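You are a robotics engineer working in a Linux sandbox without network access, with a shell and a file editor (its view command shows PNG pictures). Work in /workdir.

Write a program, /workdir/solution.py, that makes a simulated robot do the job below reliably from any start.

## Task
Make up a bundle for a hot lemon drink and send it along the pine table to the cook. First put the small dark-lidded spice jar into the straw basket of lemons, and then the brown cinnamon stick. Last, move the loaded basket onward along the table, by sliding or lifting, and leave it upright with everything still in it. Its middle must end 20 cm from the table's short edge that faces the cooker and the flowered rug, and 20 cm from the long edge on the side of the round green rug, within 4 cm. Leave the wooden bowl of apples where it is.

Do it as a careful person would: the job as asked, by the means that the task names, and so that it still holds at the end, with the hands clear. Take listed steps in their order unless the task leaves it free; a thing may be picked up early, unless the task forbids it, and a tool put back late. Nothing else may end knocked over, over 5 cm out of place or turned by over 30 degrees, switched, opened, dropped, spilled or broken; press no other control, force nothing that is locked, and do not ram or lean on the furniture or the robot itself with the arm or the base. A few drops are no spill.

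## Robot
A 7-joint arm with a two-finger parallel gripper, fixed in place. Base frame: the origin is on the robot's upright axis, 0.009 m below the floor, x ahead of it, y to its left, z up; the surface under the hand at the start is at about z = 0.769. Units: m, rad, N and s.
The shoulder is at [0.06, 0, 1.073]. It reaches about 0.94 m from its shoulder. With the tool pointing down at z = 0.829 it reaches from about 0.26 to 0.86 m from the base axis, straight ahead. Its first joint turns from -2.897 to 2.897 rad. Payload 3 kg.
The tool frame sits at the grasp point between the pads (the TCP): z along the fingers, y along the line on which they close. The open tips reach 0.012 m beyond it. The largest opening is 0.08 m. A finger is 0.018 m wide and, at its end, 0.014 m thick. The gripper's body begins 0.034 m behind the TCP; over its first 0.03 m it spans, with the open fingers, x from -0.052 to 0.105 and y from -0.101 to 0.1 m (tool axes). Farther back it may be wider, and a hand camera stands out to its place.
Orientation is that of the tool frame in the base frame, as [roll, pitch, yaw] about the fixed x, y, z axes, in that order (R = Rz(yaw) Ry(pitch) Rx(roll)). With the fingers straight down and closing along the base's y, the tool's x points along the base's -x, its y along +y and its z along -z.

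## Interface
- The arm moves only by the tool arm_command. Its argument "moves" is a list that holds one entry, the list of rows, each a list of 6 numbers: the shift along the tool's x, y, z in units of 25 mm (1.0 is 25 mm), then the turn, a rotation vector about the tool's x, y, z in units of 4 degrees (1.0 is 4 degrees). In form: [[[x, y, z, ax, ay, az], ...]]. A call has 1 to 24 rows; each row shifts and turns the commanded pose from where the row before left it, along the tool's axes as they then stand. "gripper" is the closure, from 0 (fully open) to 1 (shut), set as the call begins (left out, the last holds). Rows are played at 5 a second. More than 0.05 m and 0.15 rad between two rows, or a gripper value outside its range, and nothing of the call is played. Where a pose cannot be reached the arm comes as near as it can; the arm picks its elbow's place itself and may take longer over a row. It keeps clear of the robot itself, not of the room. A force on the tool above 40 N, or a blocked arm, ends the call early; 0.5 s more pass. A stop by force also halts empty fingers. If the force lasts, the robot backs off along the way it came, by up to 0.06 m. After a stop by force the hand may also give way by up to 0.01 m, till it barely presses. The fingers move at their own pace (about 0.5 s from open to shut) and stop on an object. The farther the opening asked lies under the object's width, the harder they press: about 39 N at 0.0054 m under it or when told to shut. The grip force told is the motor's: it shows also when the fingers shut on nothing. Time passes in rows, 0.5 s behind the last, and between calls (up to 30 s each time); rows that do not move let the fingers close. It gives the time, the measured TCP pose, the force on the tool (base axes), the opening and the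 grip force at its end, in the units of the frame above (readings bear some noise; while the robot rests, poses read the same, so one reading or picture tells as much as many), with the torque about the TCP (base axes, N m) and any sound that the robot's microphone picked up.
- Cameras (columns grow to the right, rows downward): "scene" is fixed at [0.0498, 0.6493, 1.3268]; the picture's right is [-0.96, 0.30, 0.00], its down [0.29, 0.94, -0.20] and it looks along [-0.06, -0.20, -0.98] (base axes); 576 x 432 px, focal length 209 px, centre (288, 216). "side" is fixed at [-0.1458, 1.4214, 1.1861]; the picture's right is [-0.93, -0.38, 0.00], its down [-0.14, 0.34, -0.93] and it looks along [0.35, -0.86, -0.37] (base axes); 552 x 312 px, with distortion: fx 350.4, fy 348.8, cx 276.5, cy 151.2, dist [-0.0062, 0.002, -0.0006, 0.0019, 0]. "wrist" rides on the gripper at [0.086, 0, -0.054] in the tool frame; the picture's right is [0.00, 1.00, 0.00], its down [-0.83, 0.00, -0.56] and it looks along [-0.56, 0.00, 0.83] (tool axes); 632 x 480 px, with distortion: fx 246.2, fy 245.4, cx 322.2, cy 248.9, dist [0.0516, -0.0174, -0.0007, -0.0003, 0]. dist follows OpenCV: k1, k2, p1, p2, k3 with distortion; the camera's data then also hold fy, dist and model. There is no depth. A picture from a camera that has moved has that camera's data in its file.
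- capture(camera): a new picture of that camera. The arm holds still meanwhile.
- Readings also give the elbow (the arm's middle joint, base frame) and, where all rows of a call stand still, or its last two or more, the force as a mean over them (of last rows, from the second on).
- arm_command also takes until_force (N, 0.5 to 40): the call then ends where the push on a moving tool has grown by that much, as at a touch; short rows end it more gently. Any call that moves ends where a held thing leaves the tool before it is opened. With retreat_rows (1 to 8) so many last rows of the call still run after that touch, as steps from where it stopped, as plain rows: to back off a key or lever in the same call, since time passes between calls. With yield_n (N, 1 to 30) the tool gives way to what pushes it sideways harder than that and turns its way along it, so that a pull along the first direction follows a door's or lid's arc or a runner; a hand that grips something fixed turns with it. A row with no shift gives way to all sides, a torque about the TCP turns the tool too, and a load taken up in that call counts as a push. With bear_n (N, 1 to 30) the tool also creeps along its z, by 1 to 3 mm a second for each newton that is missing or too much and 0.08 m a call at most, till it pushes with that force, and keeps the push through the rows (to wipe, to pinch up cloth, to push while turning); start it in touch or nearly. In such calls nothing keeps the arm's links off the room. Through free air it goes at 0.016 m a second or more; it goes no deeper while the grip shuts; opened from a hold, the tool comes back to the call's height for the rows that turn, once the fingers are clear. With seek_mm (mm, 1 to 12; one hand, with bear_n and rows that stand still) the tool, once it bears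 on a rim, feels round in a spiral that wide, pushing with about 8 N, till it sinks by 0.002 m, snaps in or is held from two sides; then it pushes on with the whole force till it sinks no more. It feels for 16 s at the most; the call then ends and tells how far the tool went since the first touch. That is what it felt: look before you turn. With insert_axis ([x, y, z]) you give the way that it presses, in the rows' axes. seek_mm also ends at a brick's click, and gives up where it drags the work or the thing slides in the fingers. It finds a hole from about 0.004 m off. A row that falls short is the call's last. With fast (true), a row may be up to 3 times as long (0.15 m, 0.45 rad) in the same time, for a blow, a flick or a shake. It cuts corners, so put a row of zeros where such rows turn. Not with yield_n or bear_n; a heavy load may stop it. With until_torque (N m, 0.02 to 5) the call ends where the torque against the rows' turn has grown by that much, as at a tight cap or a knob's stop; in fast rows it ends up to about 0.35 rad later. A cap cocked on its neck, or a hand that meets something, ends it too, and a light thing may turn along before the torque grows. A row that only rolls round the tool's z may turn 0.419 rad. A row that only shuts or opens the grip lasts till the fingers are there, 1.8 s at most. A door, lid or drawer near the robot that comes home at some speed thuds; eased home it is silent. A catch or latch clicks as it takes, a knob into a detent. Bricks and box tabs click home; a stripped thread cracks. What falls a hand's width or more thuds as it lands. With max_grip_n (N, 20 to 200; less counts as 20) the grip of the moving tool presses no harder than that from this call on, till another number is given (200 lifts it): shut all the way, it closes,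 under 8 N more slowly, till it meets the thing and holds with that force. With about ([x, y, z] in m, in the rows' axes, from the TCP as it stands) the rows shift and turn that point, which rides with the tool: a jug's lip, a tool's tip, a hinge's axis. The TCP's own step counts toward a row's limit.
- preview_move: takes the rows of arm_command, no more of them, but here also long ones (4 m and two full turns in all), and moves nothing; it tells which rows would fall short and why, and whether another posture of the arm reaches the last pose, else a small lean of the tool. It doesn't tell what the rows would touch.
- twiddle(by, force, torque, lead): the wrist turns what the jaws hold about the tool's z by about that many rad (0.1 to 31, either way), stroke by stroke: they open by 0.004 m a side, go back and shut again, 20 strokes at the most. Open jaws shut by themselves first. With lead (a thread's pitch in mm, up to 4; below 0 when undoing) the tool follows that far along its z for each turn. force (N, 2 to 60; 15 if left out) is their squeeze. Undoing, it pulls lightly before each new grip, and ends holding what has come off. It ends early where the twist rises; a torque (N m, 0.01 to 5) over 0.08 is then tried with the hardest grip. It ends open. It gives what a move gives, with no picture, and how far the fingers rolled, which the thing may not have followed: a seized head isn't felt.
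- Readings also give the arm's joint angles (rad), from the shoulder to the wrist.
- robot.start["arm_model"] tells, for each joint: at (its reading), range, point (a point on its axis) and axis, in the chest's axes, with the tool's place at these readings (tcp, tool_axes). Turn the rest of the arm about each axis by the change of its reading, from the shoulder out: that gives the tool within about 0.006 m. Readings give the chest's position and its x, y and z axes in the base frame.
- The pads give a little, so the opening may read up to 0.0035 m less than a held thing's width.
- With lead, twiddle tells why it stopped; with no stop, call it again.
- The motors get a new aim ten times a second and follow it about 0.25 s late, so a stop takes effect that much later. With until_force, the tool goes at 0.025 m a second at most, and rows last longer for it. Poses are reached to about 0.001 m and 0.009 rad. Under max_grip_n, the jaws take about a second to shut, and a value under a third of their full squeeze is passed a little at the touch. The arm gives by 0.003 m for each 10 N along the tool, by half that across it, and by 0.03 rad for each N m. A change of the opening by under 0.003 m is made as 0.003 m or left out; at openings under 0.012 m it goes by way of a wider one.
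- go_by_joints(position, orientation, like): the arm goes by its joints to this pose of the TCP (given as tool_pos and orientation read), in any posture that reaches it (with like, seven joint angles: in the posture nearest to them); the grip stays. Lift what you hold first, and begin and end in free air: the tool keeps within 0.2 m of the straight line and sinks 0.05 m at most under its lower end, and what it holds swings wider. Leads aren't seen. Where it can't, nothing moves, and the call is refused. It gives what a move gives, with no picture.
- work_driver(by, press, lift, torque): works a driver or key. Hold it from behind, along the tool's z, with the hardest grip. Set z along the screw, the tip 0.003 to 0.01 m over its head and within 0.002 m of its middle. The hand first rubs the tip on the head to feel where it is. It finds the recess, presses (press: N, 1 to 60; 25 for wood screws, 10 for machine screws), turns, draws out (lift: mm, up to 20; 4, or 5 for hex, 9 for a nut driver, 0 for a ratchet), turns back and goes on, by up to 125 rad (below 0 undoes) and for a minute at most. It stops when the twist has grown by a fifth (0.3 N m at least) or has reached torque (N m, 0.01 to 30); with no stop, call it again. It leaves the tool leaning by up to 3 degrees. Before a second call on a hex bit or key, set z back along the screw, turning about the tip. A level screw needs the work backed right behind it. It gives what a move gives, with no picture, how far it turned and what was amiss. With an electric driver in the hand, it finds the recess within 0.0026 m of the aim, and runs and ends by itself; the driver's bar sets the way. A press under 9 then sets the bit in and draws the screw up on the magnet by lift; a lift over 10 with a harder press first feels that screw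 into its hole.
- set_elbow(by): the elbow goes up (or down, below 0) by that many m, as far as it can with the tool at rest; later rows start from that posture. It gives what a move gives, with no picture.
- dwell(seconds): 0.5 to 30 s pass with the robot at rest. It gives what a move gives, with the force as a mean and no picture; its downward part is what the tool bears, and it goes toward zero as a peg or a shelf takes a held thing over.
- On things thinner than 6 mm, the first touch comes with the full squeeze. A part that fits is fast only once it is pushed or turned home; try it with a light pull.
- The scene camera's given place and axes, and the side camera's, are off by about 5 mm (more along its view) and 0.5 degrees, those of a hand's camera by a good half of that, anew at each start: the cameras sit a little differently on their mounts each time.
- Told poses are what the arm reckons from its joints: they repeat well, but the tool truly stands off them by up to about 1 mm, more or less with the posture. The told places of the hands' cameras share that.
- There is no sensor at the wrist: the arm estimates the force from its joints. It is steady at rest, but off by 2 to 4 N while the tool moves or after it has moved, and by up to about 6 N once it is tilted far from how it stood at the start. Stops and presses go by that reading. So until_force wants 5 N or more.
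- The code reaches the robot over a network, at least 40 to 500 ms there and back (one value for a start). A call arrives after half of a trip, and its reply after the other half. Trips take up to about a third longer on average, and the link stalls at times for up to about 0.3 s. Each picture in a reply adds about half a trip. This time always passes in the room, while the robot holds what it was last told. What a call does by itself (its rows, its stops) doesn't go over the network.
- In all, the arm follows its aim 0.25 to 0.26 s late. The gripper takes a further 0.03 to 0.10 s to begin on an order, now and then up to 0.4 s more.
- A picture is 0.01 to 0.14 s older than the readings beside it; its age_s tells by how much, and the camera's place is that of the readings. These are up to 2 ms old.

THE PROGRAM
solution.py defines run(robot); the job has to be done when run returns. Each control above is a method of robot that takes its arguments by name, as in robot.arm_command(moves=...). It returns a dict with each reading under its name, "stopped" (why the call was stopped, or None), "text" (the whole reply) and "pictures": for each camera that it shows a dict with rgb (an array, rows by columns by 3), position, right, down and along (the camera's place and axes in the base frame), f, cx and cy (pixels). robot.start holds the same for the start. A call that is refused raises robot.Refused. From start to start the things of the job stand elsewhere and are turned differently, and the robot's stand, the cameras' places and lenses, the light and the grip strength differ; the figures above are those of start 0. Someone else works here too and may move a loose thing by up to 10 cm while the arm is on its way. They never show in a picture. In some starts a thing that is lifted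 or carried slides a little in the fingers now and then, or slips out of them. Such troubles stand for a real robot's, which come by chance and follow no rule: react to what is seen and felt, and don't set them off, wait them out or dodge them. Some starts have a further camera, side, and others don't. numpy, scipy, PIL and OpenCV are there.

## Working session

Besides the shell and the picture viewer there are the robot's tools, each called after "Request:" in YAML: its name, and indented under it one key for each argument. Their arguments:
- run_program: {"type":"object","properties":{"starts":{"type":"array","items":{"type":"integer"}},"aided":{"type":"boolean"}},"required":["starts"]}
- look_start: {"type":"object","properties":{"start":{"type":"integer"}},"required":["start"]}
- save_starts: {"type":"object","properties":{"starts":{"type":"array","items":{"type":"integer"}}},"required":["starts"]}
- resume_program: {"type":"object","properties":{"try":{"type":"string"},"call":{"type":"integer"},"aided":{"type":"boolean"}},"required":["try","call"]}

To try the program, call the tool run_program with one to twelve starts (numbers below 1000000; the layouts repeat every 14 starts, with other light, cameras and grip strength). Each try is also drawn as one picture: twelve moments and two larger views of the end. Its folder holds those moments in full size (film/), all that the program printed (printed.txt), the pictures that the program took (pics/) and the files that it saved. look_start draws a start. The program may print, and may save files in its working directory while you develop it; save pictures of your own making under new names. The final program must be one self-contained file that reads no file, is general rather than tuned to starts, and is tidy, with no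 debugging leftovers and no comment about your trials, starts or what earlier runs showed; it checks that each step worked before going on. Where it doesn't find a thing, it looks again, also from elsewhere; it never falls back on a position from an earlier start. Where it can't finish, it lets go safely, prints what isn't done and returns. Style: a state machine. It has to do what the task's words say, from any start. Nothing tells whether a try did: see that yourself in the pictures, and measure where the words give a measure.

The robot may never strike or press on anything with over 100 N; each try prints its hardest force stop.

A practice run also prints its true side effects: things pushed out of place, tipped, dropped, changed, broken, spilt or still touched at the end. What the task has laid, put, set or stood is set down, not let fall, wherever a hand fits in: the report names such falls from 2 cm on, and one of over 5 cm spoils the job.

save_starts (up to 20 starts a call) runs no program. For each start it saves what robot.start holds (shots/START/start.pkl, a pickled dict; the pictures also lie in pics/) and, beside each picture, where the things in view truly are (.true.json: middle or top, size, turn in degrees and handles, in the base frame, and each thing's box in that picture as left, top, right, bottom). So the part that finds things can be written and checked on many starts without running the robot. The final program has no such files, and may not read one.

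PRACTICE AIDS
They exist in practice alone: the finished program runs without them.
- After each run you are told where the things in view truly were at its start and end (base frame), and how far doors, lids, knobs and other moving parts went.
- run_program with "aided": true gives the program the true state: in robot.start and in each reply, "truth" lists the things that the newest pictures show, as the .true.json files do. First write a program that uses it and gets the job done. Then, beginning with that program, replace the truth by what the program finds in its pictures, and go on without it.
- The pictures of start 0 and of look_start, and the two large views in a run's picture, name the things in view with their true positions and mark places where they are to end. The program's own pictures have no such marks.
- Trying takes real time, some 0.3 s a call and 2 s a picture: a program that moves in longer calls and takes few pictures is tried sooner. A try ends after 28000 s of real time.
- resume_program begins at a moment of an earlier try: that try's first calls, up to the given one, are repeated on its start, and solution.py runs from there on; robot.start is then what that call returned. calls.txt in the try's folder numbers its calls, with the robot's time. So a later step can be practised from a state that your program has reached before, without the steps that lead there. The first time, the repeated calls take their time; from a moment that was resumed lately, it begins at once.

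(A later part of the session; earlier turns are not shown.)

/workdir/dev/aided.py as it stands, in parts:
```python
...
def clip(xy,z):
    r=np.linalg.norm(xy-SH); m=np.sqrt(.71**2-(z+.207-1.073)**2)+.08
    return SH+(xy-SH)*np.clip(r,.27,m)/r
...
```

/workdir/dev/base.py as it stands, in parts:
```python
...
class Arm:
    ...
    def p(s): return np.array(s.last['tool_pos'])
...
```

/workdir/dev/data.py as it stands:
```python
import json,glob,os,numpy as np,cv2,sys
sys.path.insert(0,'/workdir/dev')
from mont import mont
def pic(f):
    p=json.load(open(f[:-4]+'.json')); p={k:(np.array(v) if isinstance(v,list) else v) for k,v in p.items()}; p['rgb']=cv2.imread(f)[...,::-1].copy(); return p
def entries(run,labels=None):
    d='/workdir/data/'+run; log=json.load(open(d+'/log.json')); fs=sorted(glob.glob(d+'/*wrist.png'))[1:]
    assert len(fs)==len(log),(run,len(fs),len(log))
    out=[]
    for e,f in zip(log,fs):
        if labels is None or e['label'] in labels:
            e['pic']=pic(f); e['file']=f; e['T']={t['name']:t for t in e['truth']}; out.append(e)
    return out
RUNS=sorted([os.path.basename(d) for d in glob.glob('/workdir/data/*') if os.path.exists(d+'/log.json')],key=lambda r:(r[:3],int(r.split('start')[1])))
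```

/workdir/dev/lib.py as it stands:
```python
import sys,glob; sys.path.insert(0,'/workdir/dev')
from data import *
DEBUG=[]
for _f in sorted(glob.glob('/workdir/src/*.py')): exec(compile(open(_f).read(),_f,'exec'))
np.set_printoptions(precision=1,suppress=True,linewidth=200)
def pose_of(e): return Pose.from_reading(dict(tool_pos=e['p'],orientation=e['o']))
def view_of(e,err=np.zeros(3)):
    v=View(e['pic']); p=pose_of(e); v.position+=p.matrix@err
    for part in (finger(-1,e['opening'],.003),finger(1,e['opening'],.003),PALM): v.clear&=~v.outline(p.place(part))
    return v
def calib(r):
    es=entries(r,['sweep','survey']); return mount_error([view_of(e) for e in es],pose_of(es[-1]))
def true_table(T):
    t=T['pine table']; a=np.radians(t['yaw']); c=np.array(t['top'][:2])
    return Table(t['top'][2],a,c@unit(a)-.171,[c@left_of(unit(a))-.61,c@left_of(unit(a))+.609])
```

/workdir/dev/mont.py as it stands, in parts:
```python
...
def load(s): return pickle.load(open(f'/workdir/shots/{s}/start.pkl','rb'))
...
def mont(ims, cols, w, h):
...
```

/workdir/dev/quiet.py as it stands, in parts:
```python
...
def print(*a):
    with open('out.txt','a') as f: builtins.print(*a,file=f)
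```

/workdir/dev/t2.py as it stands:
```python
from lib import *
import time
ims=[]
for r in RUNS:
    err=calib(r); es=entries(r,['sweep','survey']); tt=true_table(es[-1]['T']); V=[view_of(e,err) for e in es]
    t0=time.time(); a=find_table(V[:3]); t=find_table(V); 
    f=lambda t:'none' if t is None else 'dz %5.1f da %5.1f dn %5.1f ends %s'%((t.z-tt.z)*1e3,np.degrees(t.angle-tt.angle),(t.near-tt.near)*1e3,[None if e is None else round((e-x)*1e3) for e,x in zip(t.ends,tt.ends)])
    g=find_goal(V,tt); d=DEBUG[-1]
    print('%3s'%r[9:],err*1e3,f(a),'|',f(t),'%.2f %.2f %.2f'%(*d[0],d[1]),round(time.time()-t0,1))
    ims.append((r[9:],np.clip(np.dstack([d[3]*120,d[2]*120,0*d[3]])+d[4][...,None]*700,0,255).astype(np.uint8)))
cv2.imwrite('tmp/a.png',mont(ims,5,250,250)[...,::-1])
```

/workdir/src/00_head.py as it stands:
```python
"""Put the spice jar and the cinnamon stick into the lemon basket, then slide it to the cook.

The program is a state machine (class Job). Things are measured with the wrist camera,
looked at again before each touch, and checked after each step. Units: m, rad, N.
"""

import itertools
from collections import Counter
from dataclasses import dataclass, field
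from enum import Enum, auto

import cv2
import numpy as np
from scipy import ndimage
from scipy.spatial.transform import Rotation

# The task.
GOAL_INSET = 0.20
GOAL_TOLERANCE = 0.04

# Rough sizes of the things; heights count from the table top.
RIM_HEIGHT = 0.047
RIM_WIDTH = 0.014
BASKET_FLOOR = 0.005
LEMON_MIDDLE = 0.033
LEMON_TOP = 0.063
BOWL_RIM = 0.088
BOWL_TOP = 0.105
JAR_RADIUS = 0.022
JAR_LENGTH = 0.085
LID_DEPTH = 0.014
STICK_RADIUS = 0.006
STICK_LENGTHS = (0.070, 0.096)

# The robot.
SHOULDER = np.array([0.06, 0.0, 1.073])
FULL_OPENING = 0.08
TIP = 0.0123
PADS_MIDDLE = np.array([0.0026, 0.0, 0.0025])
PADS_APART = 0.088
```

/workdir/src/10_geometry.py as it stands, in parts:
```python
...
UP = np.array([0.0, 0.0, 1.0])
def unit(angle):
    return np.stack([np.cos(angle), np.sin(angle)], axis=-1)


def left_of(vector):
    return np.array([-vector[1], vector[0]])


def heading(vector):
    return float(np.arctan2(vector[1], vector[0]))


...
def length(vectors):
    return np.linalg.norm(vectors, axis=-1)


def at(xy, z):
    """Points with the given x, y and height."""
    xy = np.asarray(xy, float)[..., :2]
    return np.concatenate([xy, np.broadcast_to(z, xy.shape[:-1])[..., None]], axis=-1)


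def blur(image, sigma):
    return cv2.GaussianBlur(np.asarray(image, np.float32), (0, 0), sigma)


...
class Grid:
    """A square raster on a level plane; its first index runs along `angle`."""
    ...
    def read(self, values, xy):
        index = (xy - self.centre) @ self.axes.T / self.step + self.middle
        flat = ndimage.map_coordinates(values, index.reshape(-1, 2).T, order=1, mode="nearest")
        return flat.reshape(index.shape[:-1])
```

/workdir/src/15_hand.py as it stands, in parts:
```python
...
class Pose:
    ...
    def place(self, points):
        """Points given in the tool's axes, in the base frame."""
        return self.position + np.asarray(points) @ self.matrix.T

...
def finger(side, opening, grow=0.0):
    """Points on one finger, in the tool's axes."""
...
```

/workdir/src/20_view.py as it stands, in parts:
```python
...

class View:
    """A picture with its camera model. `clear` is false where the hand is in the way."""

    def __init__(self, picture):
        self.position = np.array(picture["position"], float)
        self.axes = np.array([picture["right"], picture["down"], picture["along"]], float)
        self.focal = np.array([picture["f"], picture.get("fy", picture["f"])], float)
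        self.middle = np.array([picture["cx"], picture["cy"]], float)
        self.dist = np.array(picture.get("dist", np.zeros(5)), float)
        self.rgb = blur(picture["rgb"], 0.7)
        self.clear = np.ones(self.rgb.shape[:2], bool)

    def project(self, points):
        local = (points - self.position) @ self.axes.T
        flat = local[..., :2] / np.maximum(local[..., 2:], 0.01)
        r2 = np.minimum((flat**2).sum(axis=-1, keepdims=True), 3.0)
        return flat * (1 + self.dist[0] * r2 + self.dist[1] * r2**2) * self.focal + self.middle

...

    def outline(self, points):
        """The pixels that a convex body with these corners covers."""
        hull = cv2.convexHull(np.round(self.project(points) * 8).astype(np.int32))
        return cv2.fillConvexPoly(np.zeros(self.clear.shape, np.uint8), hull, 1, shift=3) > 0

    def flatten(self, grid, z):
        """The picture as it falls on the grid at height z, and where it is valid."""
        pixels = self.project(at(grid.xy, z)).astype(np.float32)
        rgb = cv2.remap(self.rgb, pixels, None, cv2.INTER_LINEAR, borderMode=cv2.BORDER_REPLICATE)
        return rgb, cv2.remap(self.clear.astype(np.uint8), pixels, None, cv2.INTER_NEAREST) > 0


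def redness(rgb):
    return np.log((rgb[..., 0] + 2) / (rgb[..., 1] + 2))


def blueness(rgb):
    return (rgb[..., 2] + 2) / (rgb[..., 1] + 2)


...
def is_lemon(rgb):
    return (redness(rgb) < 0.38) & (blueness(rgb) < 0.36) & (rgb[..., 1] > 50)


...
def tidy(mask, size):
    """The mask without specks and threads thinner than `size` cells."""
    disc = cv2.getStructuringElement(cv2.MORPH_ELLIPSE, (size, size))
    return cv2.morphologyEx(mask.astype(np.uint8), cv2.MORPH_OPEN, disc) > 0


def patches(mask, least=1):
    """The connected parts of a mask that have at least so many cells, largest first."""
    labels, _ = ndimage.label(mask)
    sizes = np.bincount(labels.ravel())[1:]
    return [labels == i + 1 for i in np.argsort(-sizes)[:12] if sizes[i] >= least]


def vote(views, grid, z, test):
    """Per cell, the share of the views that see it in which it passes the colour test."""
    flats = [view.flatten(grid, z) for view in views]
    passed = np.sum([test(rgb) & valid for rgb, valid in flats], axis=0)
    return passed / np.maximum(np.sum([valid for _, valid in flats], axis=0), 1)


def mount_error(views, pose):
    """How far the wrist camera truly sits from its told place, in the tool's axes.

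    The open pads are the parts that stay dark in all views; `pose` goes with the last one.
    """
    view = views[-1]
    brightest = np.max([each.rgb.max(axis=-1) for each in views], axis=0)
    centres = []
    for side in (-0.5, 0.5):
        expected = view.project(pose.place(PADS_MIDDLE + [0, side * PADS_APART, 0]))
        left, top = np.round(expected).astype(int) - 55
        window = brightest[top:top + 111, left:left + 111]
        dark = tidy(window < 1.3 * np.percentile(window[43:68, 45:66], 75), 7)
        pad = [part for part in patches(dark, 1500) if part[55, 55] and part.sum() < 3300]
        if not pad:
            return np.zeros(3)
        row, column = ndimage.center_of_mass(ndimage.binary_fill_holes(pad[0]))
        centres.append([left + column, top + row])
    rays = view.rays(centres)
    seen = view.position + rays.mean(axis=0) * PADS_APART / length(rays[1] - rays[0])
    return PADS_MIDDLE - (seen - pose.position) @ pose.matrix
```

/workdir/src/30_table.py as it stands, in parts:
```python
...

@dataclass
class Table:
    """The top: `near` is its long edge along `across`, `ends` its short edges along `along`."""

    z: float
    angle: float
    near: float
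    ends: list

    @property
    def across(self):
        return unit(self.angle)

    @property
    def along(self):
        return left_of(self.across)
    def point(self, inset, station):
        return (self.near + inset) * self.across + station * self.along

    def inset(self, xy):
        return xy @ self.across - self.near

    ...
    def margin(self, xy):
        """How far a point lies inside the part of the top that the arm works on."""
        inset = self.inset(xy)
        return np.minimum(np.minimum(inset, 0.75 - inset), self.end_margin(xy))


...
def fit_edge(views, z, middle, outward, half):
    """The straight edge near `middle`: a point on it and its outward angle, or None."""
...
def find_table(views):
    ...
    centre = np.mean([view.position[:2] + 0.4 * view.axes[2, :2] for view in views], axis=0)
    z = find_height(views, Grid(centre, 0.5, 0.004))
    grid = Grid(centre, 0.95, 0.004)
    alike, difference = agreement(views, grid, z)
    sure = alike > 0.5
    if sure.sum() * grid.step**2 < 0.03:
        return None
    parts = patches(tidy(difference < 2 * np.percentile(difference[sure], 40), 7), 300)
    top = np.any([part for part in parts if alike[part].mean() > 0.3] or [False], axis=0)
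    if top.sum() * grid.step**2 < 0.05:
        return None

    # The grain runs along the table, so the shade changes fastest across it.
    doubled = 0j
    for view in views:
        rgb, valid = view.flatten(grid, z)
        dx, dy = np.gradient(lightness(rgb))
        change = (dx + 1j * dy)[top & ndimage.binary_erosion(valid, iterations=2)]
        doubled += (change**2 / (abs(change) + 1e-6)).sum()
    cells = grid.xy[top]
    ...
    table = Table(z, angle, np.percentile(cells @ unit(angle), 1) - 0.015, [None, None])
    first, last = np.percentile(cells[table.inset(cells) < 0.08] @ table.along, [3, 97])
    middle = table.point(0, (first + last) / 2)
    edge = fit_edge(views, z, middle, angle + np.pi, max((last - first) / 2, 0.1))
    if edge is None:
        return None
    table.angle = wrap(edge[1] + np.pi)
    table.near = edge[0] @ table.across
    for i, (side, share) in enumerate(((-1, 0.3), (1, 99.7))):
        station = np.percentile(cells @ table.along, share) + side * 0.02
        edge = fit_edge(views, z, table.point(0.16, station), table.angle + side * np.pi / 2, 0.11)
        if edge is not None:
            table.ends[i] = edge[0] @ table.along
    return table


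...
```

```bash
cd /workdir && python - <<'E'
import re
s=open('src/20_view.py').read()
s=s.replace('''class View:
    """A picture with its camera model. `clear` is false where the hand is in the way."""

    def __init__(self, picture):
        self.position = np.array(picture["position"], float)
''','''@dataclass
class Mount:
    """Corrections for the wrist camera: of its place, in the tool's axes, and of its colours."""

    offset: np.ndarray = field(default_factory=lambda: np.zeros(3))
    gain: np.ndarray = field(default_factory=lambda: np.ones(3))


class View:
    """A wrist picture with its camera model. `clear` is false where the hand is in the way."""

    def __init__(self, picture, pose, opening, mount):
        self.pose = pose
        self.position = np.array(picture["position"], float) + pose.matrix @ mount.offset
''')
s=s.replace('''        self.rgb = blur(picture["rgb"], 0.7)
        self.clear = np.ones(self.rgb.shape[:2], bool)
''','''        self.rgb = blur(picture["rgb"] * mount.gain, 0.7)
        self.clear = np.ones(self.rgb.shape[:2], bool)
        for part in (finger(-1, opening, 0.003), finger(1, opening, 0.003), PALM):
            self.clear &= ~self.outline(pose.place(part))
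''')
s=s[:s.index('def mount_error')]+'''def find_mount(views):
    """Calibrate the camera on the open pads, which are grey and stay dark in all views."""
    view, pose = views[-1], views[-1].pose
    brightest = np.max([each.rgb.max(axis=-1) for each in views], axis=0)
    usual = np.median([each.rgb for each in views], axis=0)
    centres, greys = [], []
    for side in (-0.5, 0.5):
        expected = view.project(pose.place(PADS_MIDDLE + [0, side * PADS_APART, 0]))
        left, top = np.round(expected).astype(int) - 65
        window = np.s_[top:top + 131, left:left + 131]
        dark = tidy(brightest[window] < 1.35 * blur(brightest[window], 12).min(), 7)
        for pad in patches(dark, 1400)[:1]:
            greys.append(usual[window][pad])
            if pad.sum() < 3400:
                row, column = ndimage.center_of_mass(ndimage.binary_fill_holes(pad))
                centres.append([left + column, top + row])
    mount = Mount()
    if greys:
        mount.gain = PAD_GREY / np.median(np.concatenate(greys), axis=0)
    if len(centres) == 2:
        rays = view.rays(centres)
        seen = view.position + rays.mean(axis=0) * PADS_APART / length(rays[1] - rays[0])
        mount.offset = PADS_MIDDLE - (seen - pose.position) @ pose.matrix
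    return mount


'''
open('src/20_view.py','w').write(s)
s=open('src/00_head.py').read()
s=s.replace("PADS_APART = 0.088\n","PADS_APART = 0.088\nPAD_GREY = 64\n")
open('src/00_head.py','w').write(s)
s=open('src/30_table.py').read()
s=s.replace('''    top = np.any([part for part in parts if alike[part].mean() > 0.3] or [False], axis=0)
    if top.sum() * grid.step**2 < 0.05:
        return None
''','''    parts = [part for part in parts if alike[part].mean() > 0.3]
    if not parts or parts[0].sum() * grid.step**2 < 0.05:
        return None
    top = np.any([part for part in parts if part.sum() > 0.15 * parts[0].sum()], axis=0)
''')
s=s.replace('''    for i, (side, share) in enumerate(((-1, 0.3), (1, 99.7))):
        station = np.percentile(cells @ table.along, share) + side * 0.02
        edge = fit_edge(views, z, table.point(0.16, station), table.angle + side * np.pi / 2, 0.11)
        if edge is not None:
''','''    stations = cells[table.inset(cells) < 0.25] @ table.along
    for i, (side, share) in enumerate(((-1, 0.3), (1, 99.7))):
        station = np.percentile(stations, share) + side * 0.02
        beyond = at(table.point(0.16, station + side * 0.06), z)
        edge = fit_edge(views, z, table.point(0.16, station), table.angle + side * np.pi / 2, 0.11)
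        if edge is not None and sum(view.shows(beyond) for view in views) > 1:
''')
open('src/30_table.py','w').write(s)
s=open('src/20_view.py').read()
s=s.replace('''    def outline(self, points):''','''    def shows(self, point):
        column, row = np.round(self.project(point)).astype(int)
        rows, columns = self.clear.shape
        return 0 <= row < rows and 0 <= column < columns and self.clear[row, column]

    def outline(self, points):''')
open('src/20_view.py','w').write(s)
s=open('dev/lib.py').read()
s=s[:s.index('def view_of')]+'''def view_of(e,m=None): return View(e['pic'],pose_of(e),e['opening'],m or Mount())
def calib(r): return find_mount([view_of(e) for e in entries(r,['sweep'])])
'''+s[s.index('def true_table'):]
open('dev/lib.py','w').write(s)
E
sed -i 's/err\*1e3/err.offset*1e3,err.gain*100/' dev/t2.py; python dev/t2.py
```

```text
  0 [ 0.4 -0.9 -0.9] [102.3 123.2 144.3] dz   0.0 da   0.1 dn  -2.9 ends [None, -9] | dz   0.0 da   0.0 dn  -3.8 ends [10, -8] 0.00 0.51 1.47 2.0
  8 [ 1.7 -0.8  1.3] [ 82.2  92.6 103. ] dz   3.0 da   0.3 dn  -2.5 ends [None, -14] | dz   0.0 da  -0.0 dn  -5.9 ends [11, -9] 0.00 0.52 1.55 1.8
  1 [-2.7  3.3  1.1] [86.5 97.6 92.9] dz -13.0 da  -0.7 dn  -2.6 ends [7, None] | dz  -4.0 da  -0.6 dn  -2.1 ends [10, 0] 0.00 0.39 0.06 1.8
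  2 [ 0.1 -1.9 -0.7] [87.2 92.7 91.3] dz   3.0 da  -0.0 dn  -3.4 ends [18, None] | dz   0.0 da   0.1 dn  -3.7 ends [14, -5] 0.00 0.40 0.06 1.6
  3 [-0.6  0.2  0.2] [ 87.7 100.8 109.1] dz  -2.0 da   0.4 dn  -4.2 ends [None, -10] | dz  -2.0 da   0.3 dn  -4.0 ends [8, -6] 0.00 0.56 1.14 1.7
  4 [ 2.  -2.3  1.1] [76.3 90.9 91.6] dz  -5.0 da   0.0 dn   1.0 ends [6, None] | dz  -2.0 da   0.1 dn   0.7 ends [7, -7] 0.00 0.39 0.18 1.8
  5 [-2.   0.9 -2.3] [ 98.3 108.1 127. ] dz  -4.0 da  -0.1 dn  -5.3 ends [None, -8] | dz  -1.0 da  -0.2 dn  -4.3 ends [11, -9] 0.00 0.40 1.74 1.8
  6 [ 1.9  1.7 -2. ] [83.9 95.3 97.6] dz   1.0 da   0.2 dn   1.3 ends [12, None] | dz  -2.0 da   0.5 dn  -2.0 ends [8, None] 0.00 0.37 0.02 1.6
  7 [-0.1 -0.1  1. ] [102.3 111.4 119. ] dz   7.0 da  -0.1 dn  -4.6 ends [None, -19] | dz   4.0 da  -0.3 dn  -6.1 ends [13, -12] 0.00 0.50 1.47 1.7
  9 [-3.2  0.5  0.6] [ 97.  125.2 135.3] dz   3.0 da  -0.1 dn  -0.2 ends [None, -12] | dz   0.0 da  -0.5 dn  -5.2 ends [14, -3] 0.00 0.40 0.97 1.7
 10 [-0.7  0.4 -0.9] [ 98.8 116.6 114.7] dz   3.0 da   0.3 dn  -2.7 ends [None, -21] | dz   0.0 da   0.2 dn  -2.9 ends [8, -14] 0.00 0.46 0.98 1.7
 12 [ 0.1 -3.5 -2.3] [129.5 153.2 176.5] dz  -9.0 da   0.1 dn  -2.5 ends [None, 3] | dz  -3.0 da   0.2 dn  -2.3 ends [12, -2] 0.00 0.39 0.84 1.7
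 13 [-2.6  3.   3.5] [111.  121.1 129.7] dz  -6.0 da  -0.4 dn  -5.2 ends [None, 2] | dz  -3.0 da  -0.4 dn  -4.3 ends [13, -1] 0.00 0.52 1.42 1.7
 14 [ 1.3  1.6 -0.2] [85.3 87.9 97.6] dz   3.0 da   0.0 dn  -7.9 ends [None, -14] | dz   3.0 da   0.1 dn  -6.3 ends [7, -14] 0.00 0.35 1.47 1.7
```

```bash
cd /workdir && cat > dev/t6.py <<'E'
from lib import *
ims=[]
for r in RUNS:
    views=[view_of(e) for e in entries(r,['sweep'])]
    view, pose = views[-1], views[-1].pose
    brightest = np.max([each.rgb.max(axis=-1) for each in views], axis=0)
    row=[];s=r[9:]
    for side in (-0.5, 0.5):
        expected = view.project(pose.place(PADS_MIDDLE + [0, side * PADS_APART, 0]))
        left, top = np.round(expected).astype(int) - 65
        window = np.s_[top:top + 131, left:left + 131]
        b=brightest[window]; m=blur(b,12).min(); im=np.dstack([b]*3)
        for k,c in((1.35,(255,0,0)),(1.7,(0,255,0)),(2.,(0,0,255))):
            d=tidy(b<k*m,7); im[d&~ndimage.binary_erosion(d)]=c; s+=' %d'%d.sum()
        s+=' min %d bg %d |'%(m,np.percentile(b,25)); row.append(im)
    print(s); ims.append((r[9:],np.hstack(row).astype(np.uint8)))
cv2.imwrite('tmp/a.png',mont(ims,4,393,197)[...,::-1])
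E
python dev/t6.py
```

```text
0 2272 2345 2513 min 79 bg 181 | 2277 2356 2445 min 82 bg 197 |
8 2294 2560 2968 min 100 bg 213 | 2320 2444 3531 min 95 bg 190 |
1 2562 2646 2728 min 77 bg 182 | 2403 2486 2979 min 100 bg 221 |
2 2226 2325 2792 min 78 bg 173 | 2328 2436 2990 min 96 bg 196 |
3 2334 2445 2508 min 93 bg 228 | 2332 2452 2533 min 97 bg 223 |
4 2263 2391 2601 min 103 bg 223 | 2391 2548 3812 min 116 bg 234 |
5 2253 2350 2728 min 86 bg 187 | 2242 2335 2797 min 88 bg 185 |
6 2189 2273 2456 min 88 bg 201 | 2118 2236 4709 min 106 bg 211 |
7 2356 2464 3571 min 87 bg 180 | 2333 2448 2639 min 88 bg 190 |
9 2469 2563 2891 min 94 bg 212 | 2423 2888 5164 min 107 bg 206 |
10 2294 2378 2432 min 79 bg 196 | 2288 2418 2886 min 86 bg 187 |
12 2128 2211 2345 min 68 bg 161 | 2306 2368 2589 min 69 bg 149 |
13 2678 2780 2887 min 75 bg 173 | 2509 2639 2970 min 78 bg 166 |
14 2248 2377 3379 min 100 bg 211 | 2286 3284 4792 min 95 bg 183 |
```

View /workdir/tmp/a.png

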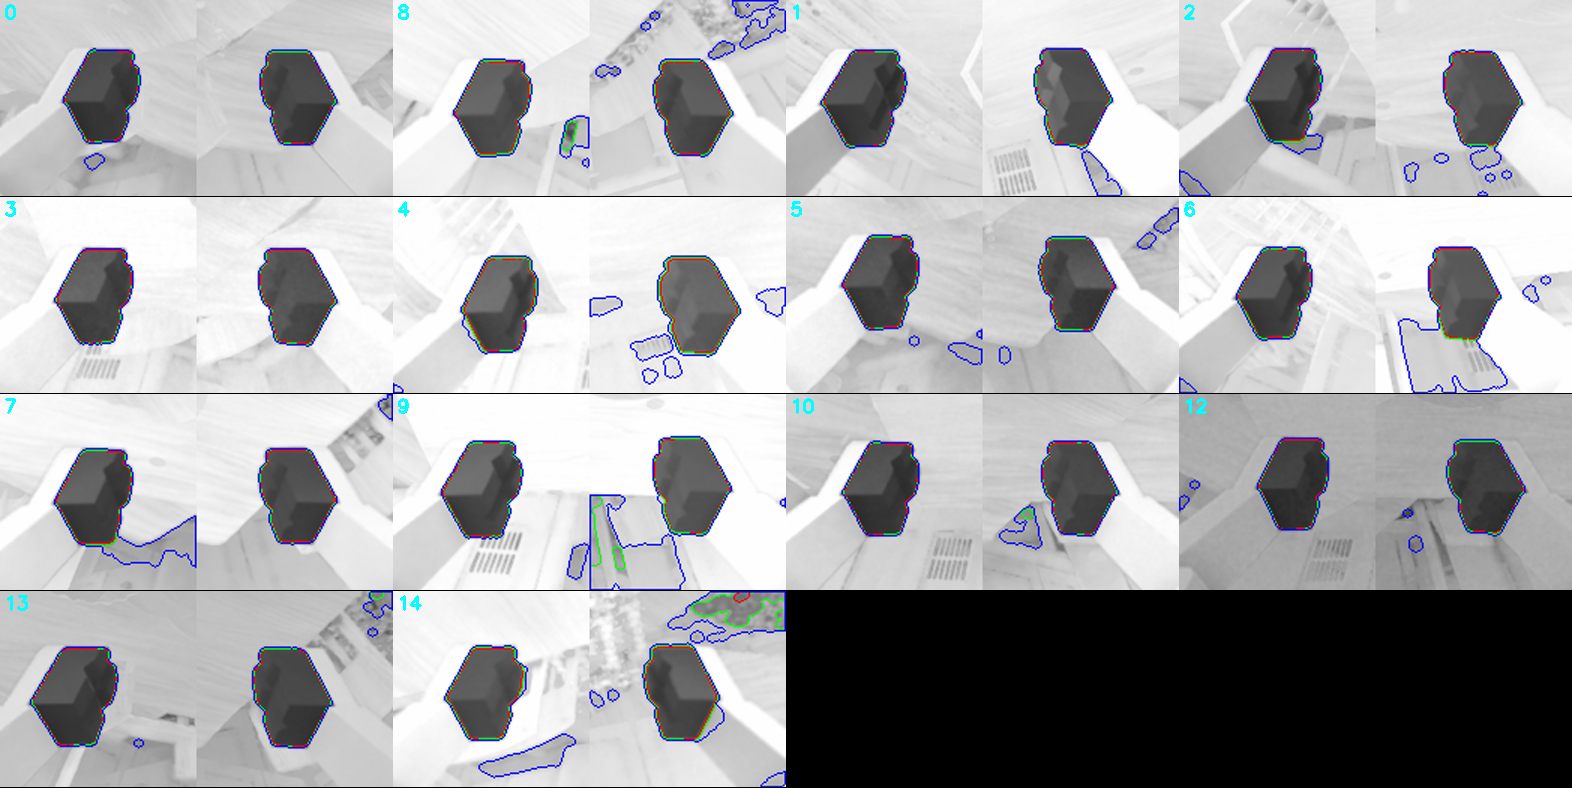

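```bash
cd /workdir && python - <<'E'
s=open('src/20_view.py').read()
s=s.replace('''        mount.gain = PAD_GREY / np.median(np.concatenate(greys), axis=0)
''','''        grey = np.concatenate(greys)
        lit = grey.sum(axis=1) > np.median(grey.sum(axis=1))
        mount.gain = PAD_GREY / np.median(grey[lit], axis=0)
''')
open('src/20_view.py','w').write(s)
s=open('src/00_head.py').read()
s=s.replace("PAD_GREY = 64","PAD_GREY = 72")
open('src/00_head.py','w').write(s)
E
cat > dev/t7.py <<'E'
from lib import *
ims=[]
for r in [RUNS[i] for i in (0,1,5,7,9,11)]:
    m=calib(r); print(m.gain*100)
    for l in ['basket_full','stick']:
        e=entries(r,[l])[-1]; v=view_of(e,m); c=e['T']['straw basket' if l[0]=='b' else 'cinnamon quill']['centre']
        rgb,ok=v.flatten(Grid(c,.14,.001),c[2])
        cm=lambda x,a,b:cv2.applyColorMap(np.clip((x-a)/(b-a)*255,0,255).astype(np.uint8),cv2.COLORMAP_TURBO)[...,::-1]
        ims+=[(r[9:],np.clip(rgb,0,255).astype(np.uint8)),('red -.3..1',cm(redness(rgb),-.3,1)),('blue 0..1',cm(blueness(rgb),0,1))]
cv2.imwrite('tmp/a.png',mont(ims,6,260,260)[...,::-1])
E
python dev/t7.py
```

```text
[ 98.7 111.7 122.4]
[79.9 81.  85.7]
[74.  88.4 87.6]
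[86.  95.4 97.4]
[ 92. 113. 117.]
[117.  128.7 140.2]
```

View /workdir/tmp/a.png

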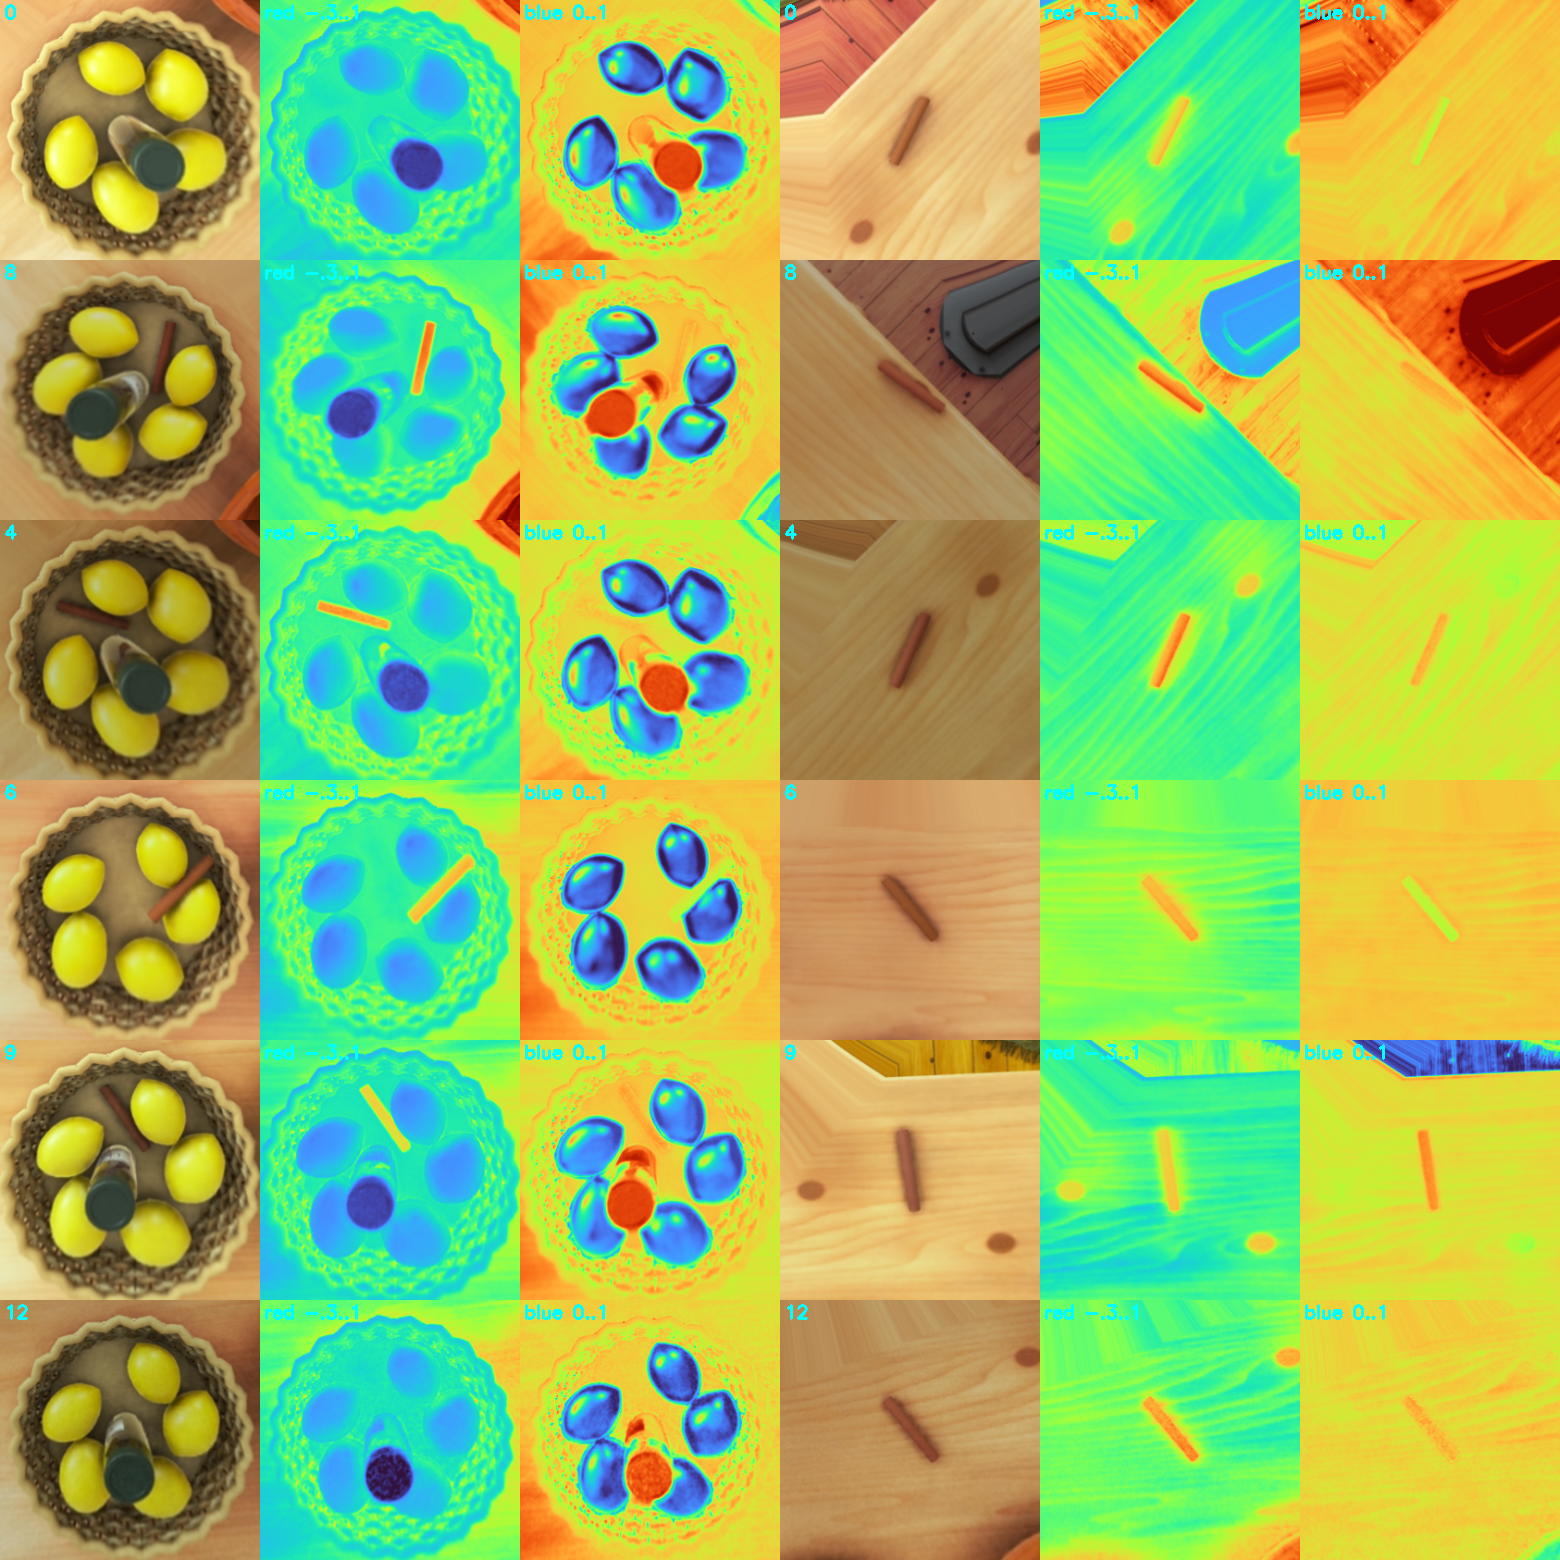

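```bash
cd /workdir && python - <<'E'
s=open('src/20_view.py').read()
s=s.replace('''    def flatten(self, grid, z):
        """The picture as it falls on the grid at height z, and where it is valid."""
''','''    def flatten(self, grid, z, hiding=()):
        """The picture as it falls on the grid at height z, and where nothing hides that plane."""
        clear = self.clear.copy()
        for body in hiding:
            clear &= ~self.outline(body.corners(0.004))
''').replace("cv2.remap(self.clear.astype(np.uint8)","cv2.remap(clear.astype(np.uint8)")
s=s.replace('''    def shows(self, point):''','''    def spot(self, pixel, z):
        """The point at height z that a pixel shows."""
        ray = self.rays(pixel)[0]
        return self.position + ray * (z - self.position[2]) / min(ray[2], -1e-3)

    def shows(self, point):''')
s=s.replace('''    return (redness(rgb) < 0.38) & (blueness(rgb) < 0.36) & (rgb[..., 1] > 50)
''','''    return (redness(rgb) < 0.33) & (blueness(rgb) < 0.42) & (rgb[..., 1] > 50)


def is_lid(rgb):
    return (redness(rgb) < -0.08) & (blueness(rgb) > 0.66) & (rgb[..., 1] < 130)
''')
s=s.replace('''def vote(views''','''def centroid(mask):
    """The middle of a patch in a picture, as column and row."""
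    return np.array(ndimage.center_of_mass(mask))[::-1]


def vote(views''')
s=s.replace('''                row, column = ndimage.center_of_mass(ndimage.binary_fill_holes(pad))
                centres.append([left + column, top + row])
''','''                centres.append(centroid(ndimage.binary_fill_holes(pad)) + [left, top])
''')
open('src/20_view.py','w').write(s)
E
cat > src/12_bodies.py <<'E'
@dataclass
class Rod:
    """A cylinder: the stick, or the jar with its axis toward the lid."""

    middle: np.ndarray
    axis: np.ndarray
    span: float
    radius: float

    @property
    def tilt(self):
        return float(np.arccos(np.clip(self.axis[2], -1, 1)))

    def from_end(self, distance):
        return self.middle + (self.span / 2 - distance) * self.axis

    def reversed(self):
        return replace(self, axis=-self.axis)

    def corners(self, grow=0.0):
        first = at(left_of(unit(heading(self.axis))), 0)
        ring = (self.radius + grow) * CIRCLE @ [first, np.cross(self.axis, first)]
        return np.concatenate([self.from_end(-grow) + ring, self.from_end(self.span + grow) + ring])

    def distance(self, points):
        along = (points - self.middle) @ self.axis
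        aside = length(points - self.middle - along[..., None] * self.axis)
        return outside(abs(along) - self.span / 2, aside - self.radius)


@dataclass
class Dish:
    """A round vessel on the table at height z, taken as solid up to the top of its load."""

    centre: np.ndarray
    z: float
    radius: float
    foot: float
    rim: float
    top: float

    def corners(self, grow=0.0):
        rings = ((self.foot, 0), (self.radius, self.rim), (0.75 * self.radius, self.top))
        return np.concatenate([at(self.centre + (radius + grow) * CIRCLE, self.z + height)
                               for radius, height in rings])

    def distance(self, points):
        height = points[..., 2] - self.z
        return outside(height - self.top, length(points[..., :2] - self.centre) - self.radius)


E
python - <<'E'
s=open('/workdir/src/10_geometry.py').read()
s=s.replace('''def left_of(vector):''','''CIRCLE = unit(np.linspace(0, 2 * np.pi, 48, endpoint=False))


def left_of(vector):''')
s=s.replace('''def blur(image''','''def outside(first, second):
    """The distance from a body, given the distances beyond two of its faces; below 0 within."""
    corner = np.hypot(np.maximum(first, 0), np.maximum(second, 0))
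    return corner + np.minimum(np.maximum(first, second), 0)


def blur(image''')
open('/workdir/src/10_geometry.py','w').write(s)
s=open('/workdir/src/00_head.py').read()
s=s.replace("dataclass, field","dataclass, field, replace")
open('/workdir/src/00_head.py','w').write(s)
E
cat > src/40_jar.py <<'E'
# ------------------------------------------------------------------ the jar


def lid_patch(view, table):
    """The dark green patch of a lid's size that the view shows over the table, or None."""
    for patch in patches(tidy(is_lid(blur(view.rgb, 0.8)) & view.clear, 3), 30):
        spot = view.spot(centroid(patch), table.z + 0.05)
        area = patch.sum() * ((spot - view.position) @ view.axes[2] / view.focal[0]) ** 2
        if table.margin(spot[:2]) > -0.04 and 1e-4 < area < 0.01:
            return ndimage.binary_fill_holes(ndimage.binary_dilation(patch)) & view.clear
    return None


def crossing(sightings):
    """The point nearest to the rays through the patches."""
    matrix, target = np.zeros((3, 3)), np.zeros(3)
    for view, patch in sightings:
        ray = view.rays(centroid(patch))[0]
        across = np.eye(3) - np.outer(ray, ray) / (ray @ ray)
        matrix, target = matrix + across, target + across @ view.position
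    return np.linalg.lstsq(matrix, target, rcond=None)[0]


def fit_jar(sightings, axis, z):
    """The jar with this axis and its lid at height z, and how well it matches the pictures."""
    lid = Rod(np.mean([view.spot(centroid(patch), z) for view, patch in sightings], axis=0),
              axis, LID_DEPTH, JAR_RADIUS)
    for _ in range(3):
        drawn = [view.outline(lid.corners()) & view.clear for view, _ in sightings]
        if not all(shape.any() for shape in drawn):
            return 0.0, None
        lid.middle += np.mean([view.spot(centroid(patch), z) - view.spot(centroid(shape), z)
                               for (view, patch), shape in zip(sightings, drawn)], axis=0)
    jar = Rod(lid.from_end(JAR_LENGTH / 2), axis, JAR_LENGTH, JAR_RADIUS)
    scores = []
    for (view, patch), shape in zip(sightings, drawn):
        body = view.rgb[view.outline(jar.corners(-0.008)) & view.clear | patch]
        glassy = (body[:, 1] < 1.8 * np.median(view.rgb[patch, 1])) | (blueness(body) > 0.82)
        scores.append((patch & shape).sum() / (patch | shape).sum() * (0.5 + 0.5 * glassy.mean()))
    return np.mean(scores), jar


def find_jar(views, table):
    """The jar, upright or not, or None. A jar that doesn't rest on the table needs two views."""
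    sightings = [(view, lid_patch(view, table)) for view in views]
    sightings = [(view, patch) for view, patch in sightings if patch is not None]
    if not sightings:
        return None
    upright = fit_jar(sightings, UP, table.z + JAR_LENGTH - LID_DEPTH / 2)
    DEBUG.append(upright[0])
    if upright[0] > 0.72:
        return upright[1]
    fits = [upright] + [fit_jar(sightings, at(way, 0), table.z + JAR_RADIUS) for way in CIRCLE]
    if len(sightings) > 1 and crossing(sightings)[2] > table.z + JAR_RADIUS + 0.012:
        fits += [fit_jar(sightings, at(np.sin(tilt) * way, np.cos(tilt)), crossing(sightings)[2])
                 for tilt in (0.3, 0.6, 0.9, 1.2, 1.5, 1.9) for way in CIRCLE[::3]]
    score, jar = max(fits, key=lambda fit: fit[0])
    DEBUG.append(score)
    return jar if score > 0.4 else None


E
cat > dev/tj.py <<'E'
from lib import *
import time
res={}
for r in RUNS:
    m=calib(r); s=r[9:].rjust(2)+' '+str(m.offset*1e3)
    for e in entries(r):
        tt=true_table(e['T']); v=view_of(e,m); t=[t for t in e['seen'] if t['name']=='cloves jar']
        if e['label'] not in sys.argv[1].split(','): continue
        t0=time.time(); j=find_jar([v],tt); dt=time.time()-t0
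        if j is None: s+=' %s:None%s'%(e['label'],'!' if t else ''); continue
        t=e['T']['cloves jar']; d=(j.middle-t['centre'])@v.pose.matrix*1e3
        s+=' %s:%s t%d s%.2f'%(e['label'][-5:],d[:2].round(1),np.degrees(j.tilt)-t['tilt'],DEBUG[-1])+(' %.1fs'%dt if dt>.3 else '')
        res.setdefault(e['label'],[]).append(d)
    print(s)
for k,v in res.items(): print(k,np.median(v,0),np.std(v,0))
E
python dev/tj.py jar,jar_hover,jar_grip
```

```text
 0 [ 0.4 -0.9 -0.9] jar:[ 0.9 -1.3] t0 s0.73 hover:[ 0.6 -1.5] t0 s0.69 0.4s _grip:[-38.3  -0.7] t90 s0.71 0.4s
 8 [ 1.7 -0.8  1.3] jar:[2.7 0.6] t0 s0.69 0.4s hover:[3.  0.3] t0 s0.64 0.4s _grip:[-101.2    7.8] t90 s0.68 0.3s
 1 [-2.7  3.3  1.1] jar:[ 0.2 -1.5] t0 s0.72 hover:[ 0.  -1.6] t0 s0.67 0.3s _grip:[-105.8    1.5] t90 s0.70 0.3s
 2 [ 0.1 -1.9 -0.7] jar:[1.1 0.8] t0 s0.72 hover:[ 0.6 -0.1] t0 s0.68 _grip:[-44.8   1. ] t90 s0.56
 3 [-0.6  0.2  0.2] jar:[0.4 0.6] t0 s0.71 hover:[-1.5 -0.3] t0 s0.63 _grip:[-103.4  -27.2] t90 s0.59
 4 [ 2.  -2.3  1.1] jar:[-0.7  0.3] t0 s0.69 hover:[-2.1  5.9] t-1 s0.67 hover:[0.9 0.8] t0 s0.68 hover:[1.4 0.2] t0 s0.69 _grip:[-108.2    6.1] t89 s0.65
 5 [-2.   0.9 -2.3] jar:[1.1 0.7] t0 s0.71 hover:[0.2 0.2] t0 s0.62 0.3s _grip:[-96.8 -27.1] t90 s0.62 0.3s
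 6 [ 1.9  1.7 -2. ] jar:[0.7 0.3] t0 s0.71 hover:[-77.9  53. ] t90 s0.84 hover:[-12.3   1.9] t90 s0.64 0.3s hover:[-0.6 -0.7] t0 s0.63 0.3s _grip:[-102.5  -29. ] t90 s0.63 0.3s
 7 [-0.1 -0.1  1. ] jar:[ 0.6 -0.9] t0 s0.71 hover:[ 0.1 -1.2] t0 s0.64 _grip:[-106.5  -24.8] t90 s0.68
 9 [-3.2  0.5  0.6] jar:[ 0.1 -0.2] t0 s0.71 hover:[-0.6 -0.6] t0 s0.66 _grip:[-102.3    6.6] t90 s0.64
10 [-0.7  0.4 -0.9] jar:[ 2.3 -0.1] t0 s0.72 hover:[2.5 0.1] t0 s0.66 _grip:[-32.1  -3.8] t90 s0.69
12 [ 0.1 -3.5 -2.3] jar:[0.6 0.5] t0 s0.72 hover:[-0.6 -0.3] t0 s0.64 _grip:[-37.5  -5.7] t90 s0.67
13 [-2.6  3.   3.5] jar:[0.3 0.2] t0 s0.72 hover:[0.6 0. ] t0 s0.67 _grip:[-105.4  -11.9] t90 s0.60
14 [ 1.3  1.6 -0.2] jar:[ 1.4 -1. ] t0 s0.73 hover:[ 1.8 -0.9] t0 s0.70 _grip:[3.6 0.2] t0 s0.76
jar [0.7 0.3 0.5] [0.8 0.8 0.5]
jar_hover [ 0.1 -0.   0.5] [18.  12.2  6.6]
jar_grip [-101.7   -2.2   20.6] [36.9 13.2  5.2]
```

```bash
cd /workdir && cat > dev/tj2.py <<'E'
from lib import *
ims=[]
for r in [RUNS[i] for i in (0,4,7,11)]:
    m=calib(r)
    for l in ['survey','jar','jar_hover','jar_grip','basket_jarheld','basket_full']:
        e=entries(r,[l])[-1]; tt=true_table(e['T']); v=view_of(e,m); p=lid_patch(v,tt)
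        if p is None: ims.append(('',np.zeros((9,9,3),np.uint8))); continue
        c=np.array(e['T']['cloves jar']['centre'])
        d=v.outline(Rod(c+UP*(JAR_LENGTH-LID_DEPTH)/2,UP,LID_DEPTH,JAR_RADIUS).corners())
        x,y=centroid(p).astype(int); h=int(np.sqrt(p.sum())*1.4); w=np.s_[max(y-h,0):y+h,max(x-h,0):x+h]
        im=cv2.resize(np.clip(v.rgb[w]*1.3,0,255).astype(np.uint8),(260,260))
        for mk,col in((p,(0,255,255)),(d,(255,0,0))):
            k=cv2.resize(mk[w].astype(np.uint8),(260,260),interpolation=0)>0; im[k&~ndimage.binary_erosion(k)]=col
        ims.append(('%.2f %.2f'%((p&d).sum()/(p|d).sum(),p.sum()/max(d.sum(),1)),im))
cv2.imwrite('tmp/a.png',mont(ims,6,260,260)[...,::-1])
E
python dev/tj2.py
```

```text
(no output)
```

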